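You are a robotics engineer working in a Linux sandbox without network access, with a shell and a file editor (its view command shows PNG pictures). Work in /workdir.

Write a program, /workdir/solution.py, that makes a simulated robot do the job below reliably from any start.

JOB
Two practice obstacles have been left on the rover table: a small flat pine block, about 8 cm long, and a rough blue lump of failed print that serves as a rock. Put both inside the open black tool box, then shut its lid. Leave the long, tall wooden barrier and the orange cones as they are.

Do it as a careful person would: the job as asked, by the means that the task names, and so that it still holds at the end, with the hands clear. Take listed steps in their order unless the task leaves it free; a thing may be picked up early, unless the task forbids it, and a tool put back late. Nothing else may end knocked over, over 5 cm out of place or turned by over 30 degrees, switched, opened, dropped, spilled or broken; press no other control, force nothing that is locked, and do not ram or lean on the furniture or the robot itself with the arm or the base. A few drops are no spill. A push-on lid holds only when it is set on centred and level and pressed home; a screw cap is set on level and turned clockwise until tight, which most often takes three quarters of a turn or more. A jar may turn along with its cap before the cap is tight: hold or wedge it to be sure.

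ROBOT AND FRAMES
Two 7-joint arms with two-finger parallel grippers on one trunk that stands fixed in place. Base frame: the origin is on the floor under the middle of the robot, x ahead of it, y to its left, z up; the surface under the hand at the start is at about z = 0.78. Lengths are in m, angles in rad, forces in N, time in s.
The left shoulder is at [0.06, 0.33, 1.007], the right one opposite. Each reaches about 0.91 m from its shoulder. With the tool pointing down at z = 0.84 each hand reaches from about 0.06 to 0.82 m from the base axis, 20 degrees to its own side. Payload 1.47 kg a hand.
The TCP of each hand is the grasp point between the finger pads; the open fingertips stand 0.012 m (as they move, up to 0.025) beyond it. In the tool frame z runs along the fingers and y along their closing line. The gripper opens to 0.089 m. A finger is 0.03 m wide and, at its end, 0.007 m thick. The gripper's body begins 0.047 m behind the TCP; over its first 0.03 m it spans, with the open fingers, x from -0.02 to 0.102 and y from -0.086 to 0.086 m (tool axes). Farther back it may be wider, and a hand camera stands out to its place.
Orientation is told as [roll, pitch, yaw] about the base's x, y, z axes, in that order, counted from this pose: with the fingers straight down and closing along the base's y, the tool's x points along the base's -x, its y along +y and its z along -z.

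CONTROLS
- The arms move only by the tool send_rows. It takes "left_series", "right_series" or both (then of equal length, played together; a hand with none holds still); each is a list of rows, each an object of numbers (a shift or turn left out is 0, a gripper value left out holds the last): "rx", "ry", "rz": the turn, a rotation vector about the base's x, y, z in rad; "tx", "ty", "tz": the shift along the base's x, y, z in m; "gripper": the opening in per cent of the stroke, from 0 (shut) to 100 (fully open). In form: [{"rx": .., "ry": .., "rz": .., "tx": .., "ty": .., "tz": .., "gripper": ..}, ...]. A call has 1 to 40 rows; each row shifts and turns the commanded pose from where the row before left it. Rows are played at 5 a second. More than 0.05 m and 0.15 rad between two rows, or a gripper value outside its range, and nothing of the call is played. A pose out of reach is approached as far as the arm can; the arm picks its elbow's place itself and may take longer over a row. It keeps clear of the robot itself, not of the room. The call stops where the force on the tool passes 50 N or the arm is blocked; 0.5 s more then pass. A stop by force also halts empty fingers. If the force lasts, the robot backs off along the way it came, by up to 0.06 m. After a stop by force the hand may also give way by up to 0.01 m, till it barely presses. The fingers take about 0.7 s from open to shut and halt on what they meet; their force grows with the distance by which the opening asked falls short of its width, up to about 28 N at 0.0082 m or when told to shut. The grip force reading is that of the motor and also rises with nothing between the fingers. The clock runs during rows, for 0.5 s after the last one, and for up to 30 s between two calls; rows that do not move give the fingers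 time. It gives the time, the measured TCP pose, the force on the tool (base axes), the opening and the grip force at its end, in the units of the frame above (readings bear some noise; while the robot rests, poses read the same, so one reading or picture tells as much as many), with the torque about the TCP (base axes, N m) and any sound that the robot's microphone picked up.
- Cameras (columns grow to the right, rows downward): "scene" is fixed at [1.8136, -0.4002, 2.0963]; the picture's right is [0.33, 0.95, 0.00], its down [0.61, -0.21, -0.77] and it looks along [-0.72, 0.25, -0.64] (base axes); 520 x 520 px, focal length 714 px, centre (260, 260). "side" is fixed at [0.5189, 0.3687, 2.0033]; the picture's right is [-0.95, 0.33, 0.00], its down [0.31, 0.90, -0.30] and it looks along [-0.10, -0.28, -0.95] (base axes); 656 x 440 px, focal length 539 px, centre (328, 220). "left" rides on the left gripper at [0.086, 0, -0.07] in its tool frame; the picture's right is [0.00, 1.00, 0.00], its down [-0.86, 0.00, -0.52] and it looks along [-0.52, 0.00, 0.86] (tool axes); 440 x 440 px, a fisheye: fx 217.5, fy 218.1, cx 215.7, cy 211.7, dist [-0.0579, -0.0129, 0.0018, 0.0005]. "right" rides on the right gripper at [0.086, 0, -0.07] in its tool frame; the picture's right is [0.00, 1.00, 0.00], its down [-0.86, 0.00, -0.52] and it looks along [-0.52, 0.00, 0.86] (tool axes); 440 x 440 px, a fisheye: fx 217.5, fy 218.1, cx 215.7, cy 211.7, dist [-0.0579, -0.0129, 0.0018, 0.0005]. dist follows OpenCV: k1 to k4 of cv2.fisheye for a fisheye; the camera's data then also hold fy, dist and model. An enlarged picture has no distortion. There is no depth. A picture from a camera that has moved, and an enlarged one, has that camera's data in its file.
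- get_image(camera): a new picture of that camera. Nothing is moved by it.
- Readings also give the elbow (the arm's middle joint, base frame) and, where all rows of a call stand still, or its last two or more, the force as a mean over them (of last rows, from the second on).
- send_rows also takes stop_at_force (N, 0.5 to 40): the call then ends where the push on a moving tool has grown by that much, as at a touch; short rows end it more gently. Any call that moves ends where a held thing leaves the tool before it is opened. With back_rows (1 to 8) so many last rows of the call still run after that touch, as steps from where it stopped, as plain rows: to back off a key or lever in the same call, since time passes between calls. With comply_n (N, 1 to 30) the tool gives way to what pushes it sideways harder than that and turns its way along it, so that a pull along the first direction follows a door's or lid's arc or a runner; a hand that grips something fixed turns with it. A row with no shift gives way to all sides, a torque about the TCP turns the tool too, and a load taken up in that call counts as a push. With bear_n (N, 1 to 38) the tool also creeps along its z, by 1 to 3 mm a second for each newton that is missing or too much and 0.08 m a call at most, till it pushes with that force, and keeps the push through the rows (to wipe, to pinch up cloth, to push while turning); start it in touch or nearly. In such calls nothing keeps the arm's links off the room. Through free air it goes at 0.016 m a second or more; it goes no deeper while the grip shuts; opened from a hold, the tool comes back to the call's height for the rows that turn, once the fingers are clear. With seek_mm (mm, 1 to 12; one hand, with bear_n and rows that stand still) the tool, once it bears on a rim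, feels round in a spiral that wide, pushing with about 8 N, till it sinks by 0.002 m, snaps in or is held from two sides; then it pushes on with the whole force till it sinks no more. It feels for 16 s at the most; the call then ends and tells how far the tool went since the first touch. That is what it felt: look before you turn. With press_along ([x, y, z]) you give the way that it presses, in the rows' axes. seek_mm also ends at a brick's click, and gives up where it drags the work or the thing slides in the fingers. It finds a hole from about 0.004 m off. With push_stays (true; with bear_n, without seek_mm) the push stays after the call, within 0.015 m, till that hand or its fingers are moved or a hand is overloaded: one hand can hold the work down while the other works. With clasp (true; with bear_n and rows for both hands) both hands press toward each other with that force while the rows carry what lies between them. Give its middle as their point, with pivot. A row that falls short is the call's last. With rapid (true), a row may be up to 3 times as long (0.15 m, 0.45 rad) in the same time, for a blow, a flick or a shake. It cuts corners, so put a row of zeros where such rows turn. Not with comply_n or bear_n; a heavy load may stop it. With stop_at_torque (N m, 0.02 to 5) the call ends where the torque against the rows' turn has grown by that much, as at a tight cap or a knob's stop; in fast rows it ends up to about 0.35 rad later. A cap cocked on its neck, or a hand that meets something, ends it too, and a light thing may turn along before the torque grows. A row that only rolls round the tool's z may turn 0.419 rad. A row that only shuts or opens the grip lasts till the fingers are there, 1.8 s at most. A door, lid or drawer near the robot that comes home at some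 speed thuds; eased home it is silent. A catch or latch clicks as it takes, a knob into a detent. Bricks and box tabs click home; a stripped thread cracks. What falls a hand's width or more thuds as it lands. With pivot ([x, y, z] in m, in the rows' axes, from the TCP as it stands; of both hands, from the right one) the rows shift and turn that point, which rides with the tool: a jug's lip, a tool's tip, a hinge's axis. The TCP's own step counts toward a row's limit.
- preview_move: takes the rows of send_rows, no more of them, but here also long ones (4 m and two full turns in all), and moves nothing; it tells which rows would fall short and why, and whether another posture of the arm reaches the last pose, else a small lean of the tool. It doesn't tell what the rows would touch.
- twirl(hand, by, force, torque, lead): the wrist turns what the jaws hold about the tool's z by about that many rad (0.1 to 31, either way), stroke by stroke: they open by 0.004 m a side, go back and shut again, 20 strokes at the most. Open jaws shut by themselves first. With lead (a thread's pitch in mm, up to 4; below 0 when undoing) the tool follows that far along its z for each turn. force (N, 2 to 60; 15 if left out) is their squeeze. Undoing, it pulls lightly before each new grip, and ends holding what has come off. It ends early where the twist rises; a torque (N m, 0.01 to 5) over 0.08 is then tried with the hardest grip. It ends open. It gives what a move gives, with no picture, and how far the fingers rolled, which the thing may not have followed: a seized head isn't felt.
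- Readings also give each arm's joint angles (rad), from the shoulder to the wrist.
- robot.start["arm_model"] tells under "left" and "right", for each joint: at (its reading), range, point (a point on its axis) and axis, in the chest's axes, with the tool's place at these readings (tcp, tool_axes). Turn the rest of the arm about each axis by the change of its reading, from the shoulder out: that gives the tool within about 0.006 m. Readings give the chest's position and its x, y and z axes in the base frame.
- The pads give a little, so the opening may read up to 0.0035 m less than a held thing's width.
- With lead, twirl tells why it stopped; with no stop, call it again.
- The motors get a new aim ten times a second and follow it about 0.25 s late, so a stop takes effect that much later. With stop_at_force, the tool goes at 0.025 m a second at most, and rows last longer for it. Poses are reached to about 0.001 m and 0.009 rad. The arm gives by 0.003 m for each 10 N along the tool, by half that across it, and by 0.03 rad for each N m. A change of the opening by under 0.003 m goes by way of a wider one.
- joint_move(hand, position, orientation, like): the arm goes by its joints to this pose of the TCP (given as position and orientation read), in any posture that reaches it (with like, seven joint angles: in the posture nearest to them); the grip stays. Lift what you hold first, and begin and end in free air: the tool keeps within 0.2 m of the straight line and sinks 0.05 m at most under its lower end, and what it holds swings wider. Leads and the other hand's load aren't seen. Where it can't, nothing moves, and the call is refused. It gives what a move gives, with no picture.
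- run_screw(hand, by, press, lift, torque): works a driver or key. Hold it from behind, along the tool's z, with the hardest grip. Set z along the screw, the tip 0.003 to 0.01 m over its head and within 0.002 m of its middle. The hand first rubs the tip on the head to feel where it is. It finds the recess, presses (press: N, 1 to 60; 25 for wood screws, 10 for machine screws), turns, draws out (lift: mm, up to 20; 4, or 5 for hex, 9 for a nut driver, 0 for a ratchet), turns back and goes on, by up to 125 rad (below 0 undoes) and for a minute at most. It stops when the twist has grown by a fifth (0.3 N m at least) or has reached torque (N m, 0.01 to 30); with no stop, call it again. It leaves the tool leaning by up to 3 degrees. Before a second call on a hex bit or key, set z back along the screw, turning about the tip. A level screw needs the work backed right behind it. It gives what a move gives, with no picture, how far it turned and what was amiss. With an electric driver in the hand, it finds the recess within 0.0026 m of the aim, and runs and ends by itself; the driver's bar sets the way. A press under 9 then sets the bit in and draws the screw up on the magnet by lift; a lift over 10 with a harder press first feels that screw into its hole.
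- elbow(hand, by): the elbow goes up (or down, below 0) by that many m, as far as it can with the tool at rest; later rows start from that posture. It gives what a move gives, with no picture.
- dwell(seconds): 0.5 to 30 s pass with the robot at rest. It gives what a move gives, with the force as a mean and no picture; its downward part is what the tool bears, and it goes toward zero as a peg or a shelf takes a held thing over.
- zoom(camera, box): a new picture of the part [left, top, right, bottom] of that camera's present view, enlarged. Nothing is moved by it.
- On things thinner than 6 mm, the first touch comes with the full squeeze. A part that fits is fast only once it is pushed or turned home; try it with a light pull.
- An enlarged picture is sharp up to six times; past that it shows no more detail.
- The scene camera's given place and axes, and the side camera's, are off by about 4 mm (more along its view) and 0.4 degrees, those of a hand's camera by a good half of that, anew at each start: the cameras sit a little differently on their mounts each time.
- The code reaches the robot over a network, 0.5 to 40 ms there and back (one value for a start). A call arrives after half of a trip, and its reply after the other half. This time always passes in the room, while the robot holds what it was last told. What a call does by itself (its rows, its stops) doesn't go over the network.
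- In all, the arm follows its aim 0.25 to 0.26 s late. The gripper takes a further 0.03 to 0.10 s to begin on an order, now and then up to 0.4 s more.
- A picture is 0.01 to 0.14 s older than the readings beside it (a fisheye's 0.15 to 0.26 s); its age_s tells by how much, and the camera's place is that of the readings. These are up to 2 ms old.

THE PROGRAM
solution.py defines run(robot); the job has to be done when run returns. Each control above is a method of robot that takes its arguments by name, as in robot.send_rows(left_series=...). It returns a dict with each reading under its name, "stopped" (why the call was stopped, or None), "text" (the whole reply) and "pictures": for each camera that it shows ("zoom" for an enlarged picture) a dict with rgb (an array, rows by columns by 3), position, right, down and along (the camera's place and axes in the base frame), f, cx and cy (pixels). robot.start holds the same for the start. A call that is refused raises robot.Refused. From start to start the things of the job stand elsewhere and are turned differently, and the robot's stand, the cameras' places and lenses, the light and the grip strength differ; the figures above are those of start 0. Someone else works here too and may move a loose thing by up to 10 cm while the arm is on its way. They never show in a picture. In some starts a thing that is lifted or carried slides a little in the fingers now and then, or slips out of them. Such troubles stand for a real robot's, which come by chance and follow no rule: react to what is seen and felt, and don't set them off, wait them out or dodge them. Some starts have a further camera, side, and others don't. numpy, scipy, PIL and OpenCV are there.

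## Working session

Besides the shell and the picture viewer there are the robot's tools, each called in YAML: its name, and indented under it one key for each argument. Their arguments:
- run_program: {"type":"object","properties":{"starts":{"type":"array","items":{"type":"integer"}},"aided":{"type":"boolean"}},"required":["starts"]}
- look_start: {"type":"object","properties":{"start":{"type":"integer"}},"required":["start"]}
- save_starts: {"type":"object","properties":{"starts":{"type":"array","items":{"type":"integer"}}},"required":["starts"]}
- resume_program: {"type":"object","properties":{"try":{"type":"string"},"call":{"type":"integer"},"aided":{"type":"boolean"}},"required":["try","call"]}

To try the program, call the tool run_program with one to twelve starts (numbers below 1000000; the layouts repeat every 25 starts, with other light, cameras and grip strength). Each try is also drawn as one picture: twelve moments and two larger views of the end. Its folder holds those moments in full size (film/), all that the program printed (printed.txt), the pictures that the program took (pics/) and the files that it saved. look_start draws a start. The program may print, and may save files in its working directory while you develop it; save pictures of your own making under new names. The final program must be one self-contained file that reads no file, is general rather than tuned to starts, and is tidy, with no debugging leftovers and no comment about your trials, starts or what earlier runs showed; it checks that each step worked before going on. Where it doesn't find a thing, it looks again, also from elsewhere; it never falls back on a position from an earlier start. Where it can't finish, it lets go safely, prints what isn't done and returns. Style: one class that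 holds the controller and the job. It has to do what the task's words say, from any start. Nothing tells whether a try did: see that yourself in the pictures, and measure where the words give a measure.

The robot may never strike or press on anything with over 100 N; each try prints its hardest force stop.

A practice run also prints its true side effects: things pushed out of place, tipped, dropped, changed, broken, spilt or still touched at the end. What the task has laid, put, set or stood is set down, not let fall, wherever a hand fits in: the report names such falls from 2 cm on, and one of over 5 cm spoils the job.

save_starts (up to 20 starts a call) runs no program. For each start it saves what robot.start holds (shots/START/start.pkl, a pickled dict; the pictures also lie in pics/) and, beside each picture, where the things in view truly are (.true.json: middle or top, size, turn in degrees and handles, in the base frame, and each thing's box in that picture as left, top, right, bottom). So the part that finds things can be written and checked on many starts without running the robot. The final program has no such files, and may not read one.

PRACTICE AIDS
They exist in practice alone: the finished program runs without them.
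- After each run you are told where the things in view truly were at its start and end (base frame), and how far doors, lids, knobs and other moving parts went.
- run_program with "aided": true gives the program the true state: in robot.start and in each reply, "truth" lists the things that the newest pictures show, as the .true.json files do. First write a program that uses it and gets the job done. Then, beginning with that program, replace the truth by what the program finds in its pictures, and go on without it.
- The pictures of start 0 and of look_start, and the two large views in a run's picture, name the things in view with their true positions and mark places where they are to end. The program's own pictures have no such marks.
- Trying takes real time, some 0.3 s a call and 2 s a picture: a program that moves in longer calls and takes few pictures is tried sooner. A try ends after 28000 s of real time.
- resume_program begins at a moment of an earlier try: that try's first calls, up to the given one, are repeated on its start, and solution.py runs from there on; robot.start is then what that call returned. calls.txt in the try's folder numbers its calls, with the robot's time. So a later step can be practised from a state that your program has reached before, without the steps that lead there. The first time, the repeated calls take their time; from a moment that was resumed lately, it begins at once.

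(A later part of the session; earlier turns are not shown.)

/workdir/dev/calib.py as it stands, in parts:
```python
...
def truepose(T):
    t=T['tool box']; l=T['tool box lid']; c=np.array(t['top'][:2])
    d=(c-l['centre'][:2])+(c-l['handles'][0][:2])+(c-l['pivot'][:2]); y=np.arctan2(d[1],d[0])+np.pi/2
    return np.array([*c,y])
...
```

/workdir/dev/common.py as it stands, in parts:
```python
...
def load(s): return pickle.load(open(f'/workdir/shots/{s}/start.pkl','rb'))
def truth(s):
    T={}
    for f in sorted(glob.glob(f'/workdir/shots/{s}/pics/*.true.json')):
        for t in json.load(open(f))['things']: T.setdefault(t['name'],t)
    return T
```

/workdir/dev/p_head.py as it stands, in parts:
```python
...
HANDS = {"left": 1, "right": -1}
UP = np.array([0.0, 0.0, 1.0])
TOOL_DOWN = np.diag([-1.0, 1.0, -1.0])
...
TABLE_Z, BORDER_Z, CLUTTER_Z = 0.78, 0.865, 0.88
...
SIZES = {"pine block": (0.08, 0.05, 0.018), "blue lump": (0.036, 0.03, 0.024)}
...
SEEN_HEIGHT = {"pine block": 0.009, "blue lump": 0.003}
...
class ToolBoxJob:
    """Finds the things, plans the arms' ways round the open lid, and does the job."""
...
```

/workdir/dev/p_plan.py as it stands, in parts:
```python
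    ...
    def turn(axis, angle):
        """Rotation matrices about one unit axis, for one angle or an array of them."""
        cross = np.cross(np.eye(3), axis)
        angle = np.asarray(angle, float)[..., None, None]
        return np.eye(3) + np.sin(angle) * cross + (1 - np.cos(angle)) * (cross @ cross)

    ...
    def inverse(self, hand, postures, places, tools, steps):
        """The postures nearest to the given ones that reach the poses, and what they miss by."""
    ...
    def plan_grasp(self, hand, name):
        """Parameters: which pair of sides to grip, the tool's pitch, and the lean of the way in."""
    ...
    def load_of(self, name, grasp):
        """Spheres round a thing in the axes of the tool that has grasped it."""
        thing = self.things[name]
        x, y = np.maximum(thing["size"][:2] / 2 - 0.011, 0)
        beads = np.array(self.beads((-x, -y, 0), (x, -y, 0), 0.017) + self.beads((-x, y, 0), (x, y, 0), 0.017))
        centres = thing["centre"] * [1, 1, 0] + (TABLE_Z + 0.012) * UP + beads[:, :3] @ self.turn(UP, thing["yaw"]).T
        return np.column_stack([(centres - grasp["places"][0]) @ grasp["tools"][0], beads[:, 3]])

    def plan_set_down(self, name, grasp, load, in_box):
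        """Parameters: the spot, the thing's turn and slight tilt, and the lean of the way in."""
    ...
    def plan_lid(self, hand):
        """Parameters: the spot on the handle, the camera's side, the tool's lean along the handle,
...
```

View /workdir/runs/006_start0/film.png

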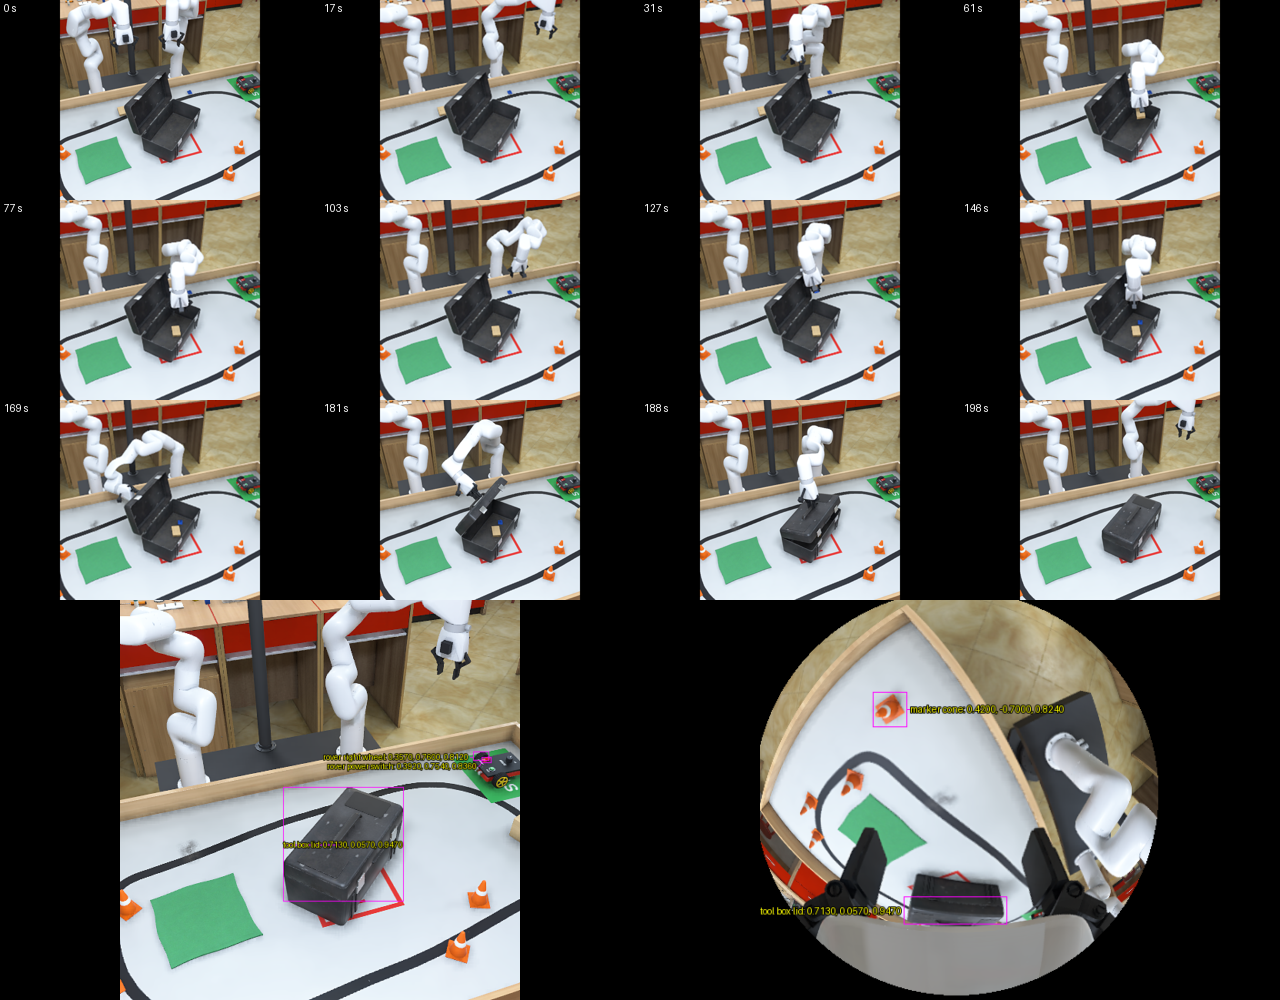

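```bash
cd /workdir/dev; cat > t_plan.py <<'EOF'
import sys,time; from common import *; from calib import truepose
exec(open('p_head.py').read()+open('p_plan.py').read())
class R: pass
def mk(s):
    r=R(); r.start=load(s); j=ToolBoxJob(r); T=truth(s); j.box=truepose(T)+[0,0,np.pi]; j.border=T['pine block']['centre'][0]-.15
    for h,sg in HANDS.items():
        q,e=j.inverse(h,np.array([[-.8,-.5,0,1.8,0,1.8,1.]]),np.array([[.3,.58*sg,1.2]]),(j.turn(UP,-sg*1.0)@TOOL_DOWN)[None],40)
        j.state[h+'_joint angles']=q[0]; j.state[h+'_position']=[.3,.58*sg,1.2]
    for n,tn in(('pine block','pine block'),('blue lump','failed print')):
        j.things[n]=dict(centre=np.array([*T[tn]['centre'][:2],TABLE_Z+SEEN_HEIGHT[n]]),yaw=np.radians(T[tn]['yaw']),size=np.array(SIZES[n]))
    return j
np.set_printoptions(precision=2,suppress=True,linewidth=200)
f=lambda p,sl=slice(0,0):'    none' if p is None else f"{p['room']*1000:4.0f}/{p['worth']*1000:3.0f}{p['params'][sl] if sl.stop else ''}"
if __name__=='__main__':
  for s in map(int,sys.argv[1:]):
    j=mk(s); t=time.time(); o=f'{s} {np.round(j.box[:2],2)} {np.degrees(j.box[2]-np.pi)%360:.0f} lump {j.things["blue lump"]["centre"][:2]}\n'
    for h in HANDS:
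        o+=f"   {h:5}"
        for n in SIZES:
            g=j.plan_grasp(h,n); p=g and j.plan_set_down(n,g,j.load_of(n,g),True)
            o+=f" | {n[:4]} g {f(g,slice(1,2)):16} s {f(p)}"
        o+=f" | lid {f(j.plan_lid(h),slice(0,5))}\n"
    print(o[:-1],round(time.time()-t),flush=True)
EOF
export OMP_NUM_THREADS=1 OPENBLAS_NUM_THREADS=1
python t_plan.py 0 1 2 3 4 5 6 7 8 9 > /tmp/a.txt & python t_plan.py 10 11 12 13 14 15 16 17 18 19 > /tmp/b.txt; wait; cat /tmp/a.txt /tmp/b.txt
```

```text
0 [0.71 0.05] 132 lump [0.34 0.33]
   left  | pine g   40/ 25[-0.]    s   22/ 21 | blue g   33/ 22[-0.18]  s   26/ 24 | lid   28/ 26[-0.02  0.43 -0.07 -0.11  0.03]
   right | pine g   43/ 25[-0.06]  s  -60/-62 | blue g   30/ 24[0.11]   s  -29/-39 | lid   29/ 19[ 0.03  0.71  0.14 -0.11  0.34] 15
1 [ 0.73 -0.01] 39 lump [0.39 0.2 ]
   left  | pine g   42/ 25[-0.]    s  -20/-27 | blue g   44/ 25[0.09]   s  -11/-18 | lid   28/ 22[ 0.02 -0.54  0.05 -0.11  0.24]
   right | pine g   35/ 23[-0.16]  s   20/ 19 | blue g   32/ 25[-0.]    s   27/ 25 | lid   29/ 25[ 0.02 -0.45  0.24 -0.11 -0.  ] 16
2 [0.67 0.19] 112 lump [0.28 0.25]
   left  | pine g   42/ 25[0.]     s   22/ 21 | blue g   10/  2[0.27]   s   29/ 28 | lid   28/ 26[ 0.    0.12  0.03 -0.11 -0.01]
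   right | pine g   40/ 25[-0.]    s  -24/-31 | blue g    9/  8[-0.16]  s  -19/-23 | lid   32/ 17[ 0.03 -0.45  0.07 -0.13  0.37] 16
3 [0.75 0.04] 84 lump [0.37 0.22]
   left  | pine g   40/ 25[-0.]    s   -1/ -9 | blue g   41/ 24[-0.14]  s   -6/-12 | lid   30/ 20[-0.    0.91  0.12 -0.12  0.3 ]
   right | pine g   30/ 23[-0.1]   s    7/  5 | blue g   43/ 25[-0.]    s   16/ 13 | lid   29/ 22[ 0.04 -0.99  0.21 -0.11  0.22] 16
4 [ 0.71 -0.  ] 350 lump [0.42 0.29]
   left  | pine g   40/ 25[-0.]    s   21/ 20 | blue g   44/ 25[-0.07]  s   26/ 25 | lid   28/ 26[ 0.03 -0.48  0.19 -0.14  0.  ]
   right | pine g   32/ 23[-0.1]   s   21/ 21 | blue g   44/ 25[0.07]   s   27/ 26 | lid     none 16
5 [ 0.64 -0.02] 19 lump [0.3  0.21]
   left  | pine g   36/ 25[0.]     s   20/ 18 | blue g   25/ 21[0.25]   s   29/ 27 | lid   28/ 26[ 0.04 -0.21 -0.   -0.11  0.02]
   right | pine g   25/ 23[-0.1]   s   21/ 20 | blue g   25/ 25[0.03]   s   27/ 26 | lid   29/ 17[-0.   -0.29  0.67 -0.08  0.08] 16
6 [0.76 0.03] 8 lump [0.39 0.22]
   left  | pine g   42/ 25[-0.]    s   21/ 19 | blue g   45/ 25[-0.1]   s   26/ 23 | lid   29/ 25[ 0.02 -0.64  0.22 -0.11  0.07]
   right | pine g   43/ 23[-0.1]   s   22/ 17 | blue g   43/ 25[0.]     s   27/ 25 | lid     none 15
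7 [ 0.68 -0.06] 161 lump [0.26 0.29]
   left  | pine g   25/ 25[-0.04]  s   22/ 21 | blue g   31/ 12[-0.37]  s   24/ 23 | lid     none
   right | pine g   25/ 20[0.01]   s   22/ 20 | blue g   24/ 20[-0.18]  s   25/ 24 | lid   29/ 26[-0.03  0.55  0.02 -0.11  0.01] 15
8 [0.75 0.04] 106 lump [0.27 0.3 ]
   left  | pine g   42/ 25[-0.]    s   20/ 18 | blue g   12/  3[-0.41]  s   23/ 22 | lid   28/ 24[-0.03  0.6  -0.17 -0.13  0.14]
   right | pine g   43/ 24[-0.11]  s  -26/-31 | blue g   11/ 10[-0.13]  s  -37/-39 | lid   30/ 17[ 0.02 -0.54 -0.12 -0.13  0.39] 15
9 [0.7  0.05] 131 lump [0.34 0.39]
   left  | pine g   42/ 25[-0.]    s   22/ 21 | blue g   31/ 22[-0.18]  s   25/ 24 | lid   28/ 26[-0.02  0.41 -0.08 -0.11  0.01]
   right | pine g   43/ 24[-0.16]  s  -36/-41 | blue g   26/ 22[0.28]   s  -29/-33 | lid   28/ 19[ 0.03  0.43  0.18 -0.11  0.33] 16
10 [0.72 0.04] 208 lump [0.3  0.31]
   left  | pine g   42/ 25[-0.]    s   22/ 21 | blue g   45/ 18[-0.34]  s   25/ 24 | lid     none
   right | pine g   43/ 23[-0.1]   s   21/ 21 | blue g   31/ 25[0.]     s   26/ 25 | lid   29/ 19[-0.03  0.88 -0.57 -0.21 -0.02] 15
11 [0.66 0.23] 22 lump [0.37 0.27]
   left  | pine g   42/ 25[0.]     s   24/ 20 | blue g    9/ -8[-0.5]   s   26/ 25 | lid   28/ 27[-0.   -0.85 -0.03 -0.11 -0.  ]
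   right | pine g   40/ 25[0.]     s   24/ 19 | blue g    5/  4[-0.16]  s   21/ 17 | lid     none 15
12 [ 0.76 -0.13] 189 lump [0.47 0.31]
   left  | pine g   42/ 25[0.]     s   10/  4 | blue g   43/ 25[-0.]    s   20/ 15 | lid     none
   right | pine g   43/ 24[-0.12]  s   21/ 19 | blue g   45/ 23[0.24]   s   28/ 28 | lid   28/ 23[-0.03  0.73 -0.35 -0.2  -0.01] 15
13 [0.7  0.06] 70 lump [0.34 0.3 ]
   left  | pine g   28/ 25[-0.]    s  -16/-23 | blue g   45/ 21[-0.24]  s  -17/-20 | lid   29/ 16[ 0.03  0.53  0.39 -0.12  0.18]
   right | pine g   43/ 24[0.16]   s   22/ 21 | blue g   43/ 25[0.01]   s   27/ 23 | lid   29/ 25[ 0.03 -0.97  0.2  -0.12  0.06] 16
14 [ 0.78 -0.02] 70 lump [0.48 0.24]
   left  | pine g   42/ 25[-0.]    s  -56/-63 | blue g   43/ 25[-0.]    s  -64/-69 | lid   28/ 12[-0.03 -0.87 -0.34 -0.1   0.42]
   right | pine g   43/ 23[-0.16]  s   17/ 11 | blue g   44/ 25[0.05]   s   24/ 22 | lid   29/ 23[ 0.03 -0.76  0.27 -0.11  0.16] 15
15 [0.72 0.06] 205 lump [0.28 0.28]
   left  | pine g   42/ 25[0.]     s   22/ 21 | blue g   18/  9[-0.36]  s   26/ 24 | lid     none
   right | pine g   43/ 25[-0.06]  s   22/ 20 | blue g   16/ 15[-0.14]  s   26/ 24 | lid   28/ 21[-0.04  0.86 -0.47 -0.2   0.02] 15
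16 [0.68 0.11] 144 lump [0.42 0.39]
   left  | pine g   42/ 25[-0.]    s   22/ 21 | blue g   43/ 25[-0.01]  s   27/ 25 | lid   28/ 27[-0.01  0.76 -0.   -0.11 -0.01]
   right | pine g   43/ 24[-0.16]  s  -26/-34 | blue g   27/ 15[0.49]   s  -19/-23 | lid   29/ 21[ 0.02  0.38 -0.05 -0.11  0.3 ] 16
17 [0.64 0.1 ] 345 lump [0.41 0.34]
   left  | pine g   42/ 25[-0.]    s   22/ 21 | blue g   25/ 24[0.03]   s   28/ 25 | lid   28/ 25[ 0.03 -0.11  0.2  -0.17 -0.01]
   right | pine g   36/ 23[-0.1]   s   22/ 19 | blue g   32/ 23[-0.22]  s   25/ 25 | lid     none 16
18 [ 0.66 -0.05] 12 lump [0.29 0.28]
   left  | pine g   42/ 25[0.]     s   23/ 19 | blue g   28/ 19[-0.32]  s   15/ 14 | lid   29/ 26[ 0.03 -0.53  0.05 -0.11  0.07]
   right | pine g   27/ 23[-0.16]  s   21/ 21 | blue g   40/ 25[-0.]    s   26/ 26 | lid   33/  5[ 0.04 -0.75  0.7  -0.34  0.12] 16
19 [0.72 0.05] 209 lump [0.45 0.12]
   left  | pine g   42/ 25[0.]     s   22/ 21 | blue g   30/ 25[0.]     s   26/ 25 | lid     none
   right | pine g   43/ 24[-0.12]  s   20/ 20 | blue g   27/ 25[-0.]    s   26/ 25 | lid   29/ 19[-0.03  0.97 -0.57 -0.22 -0.02] 16
```

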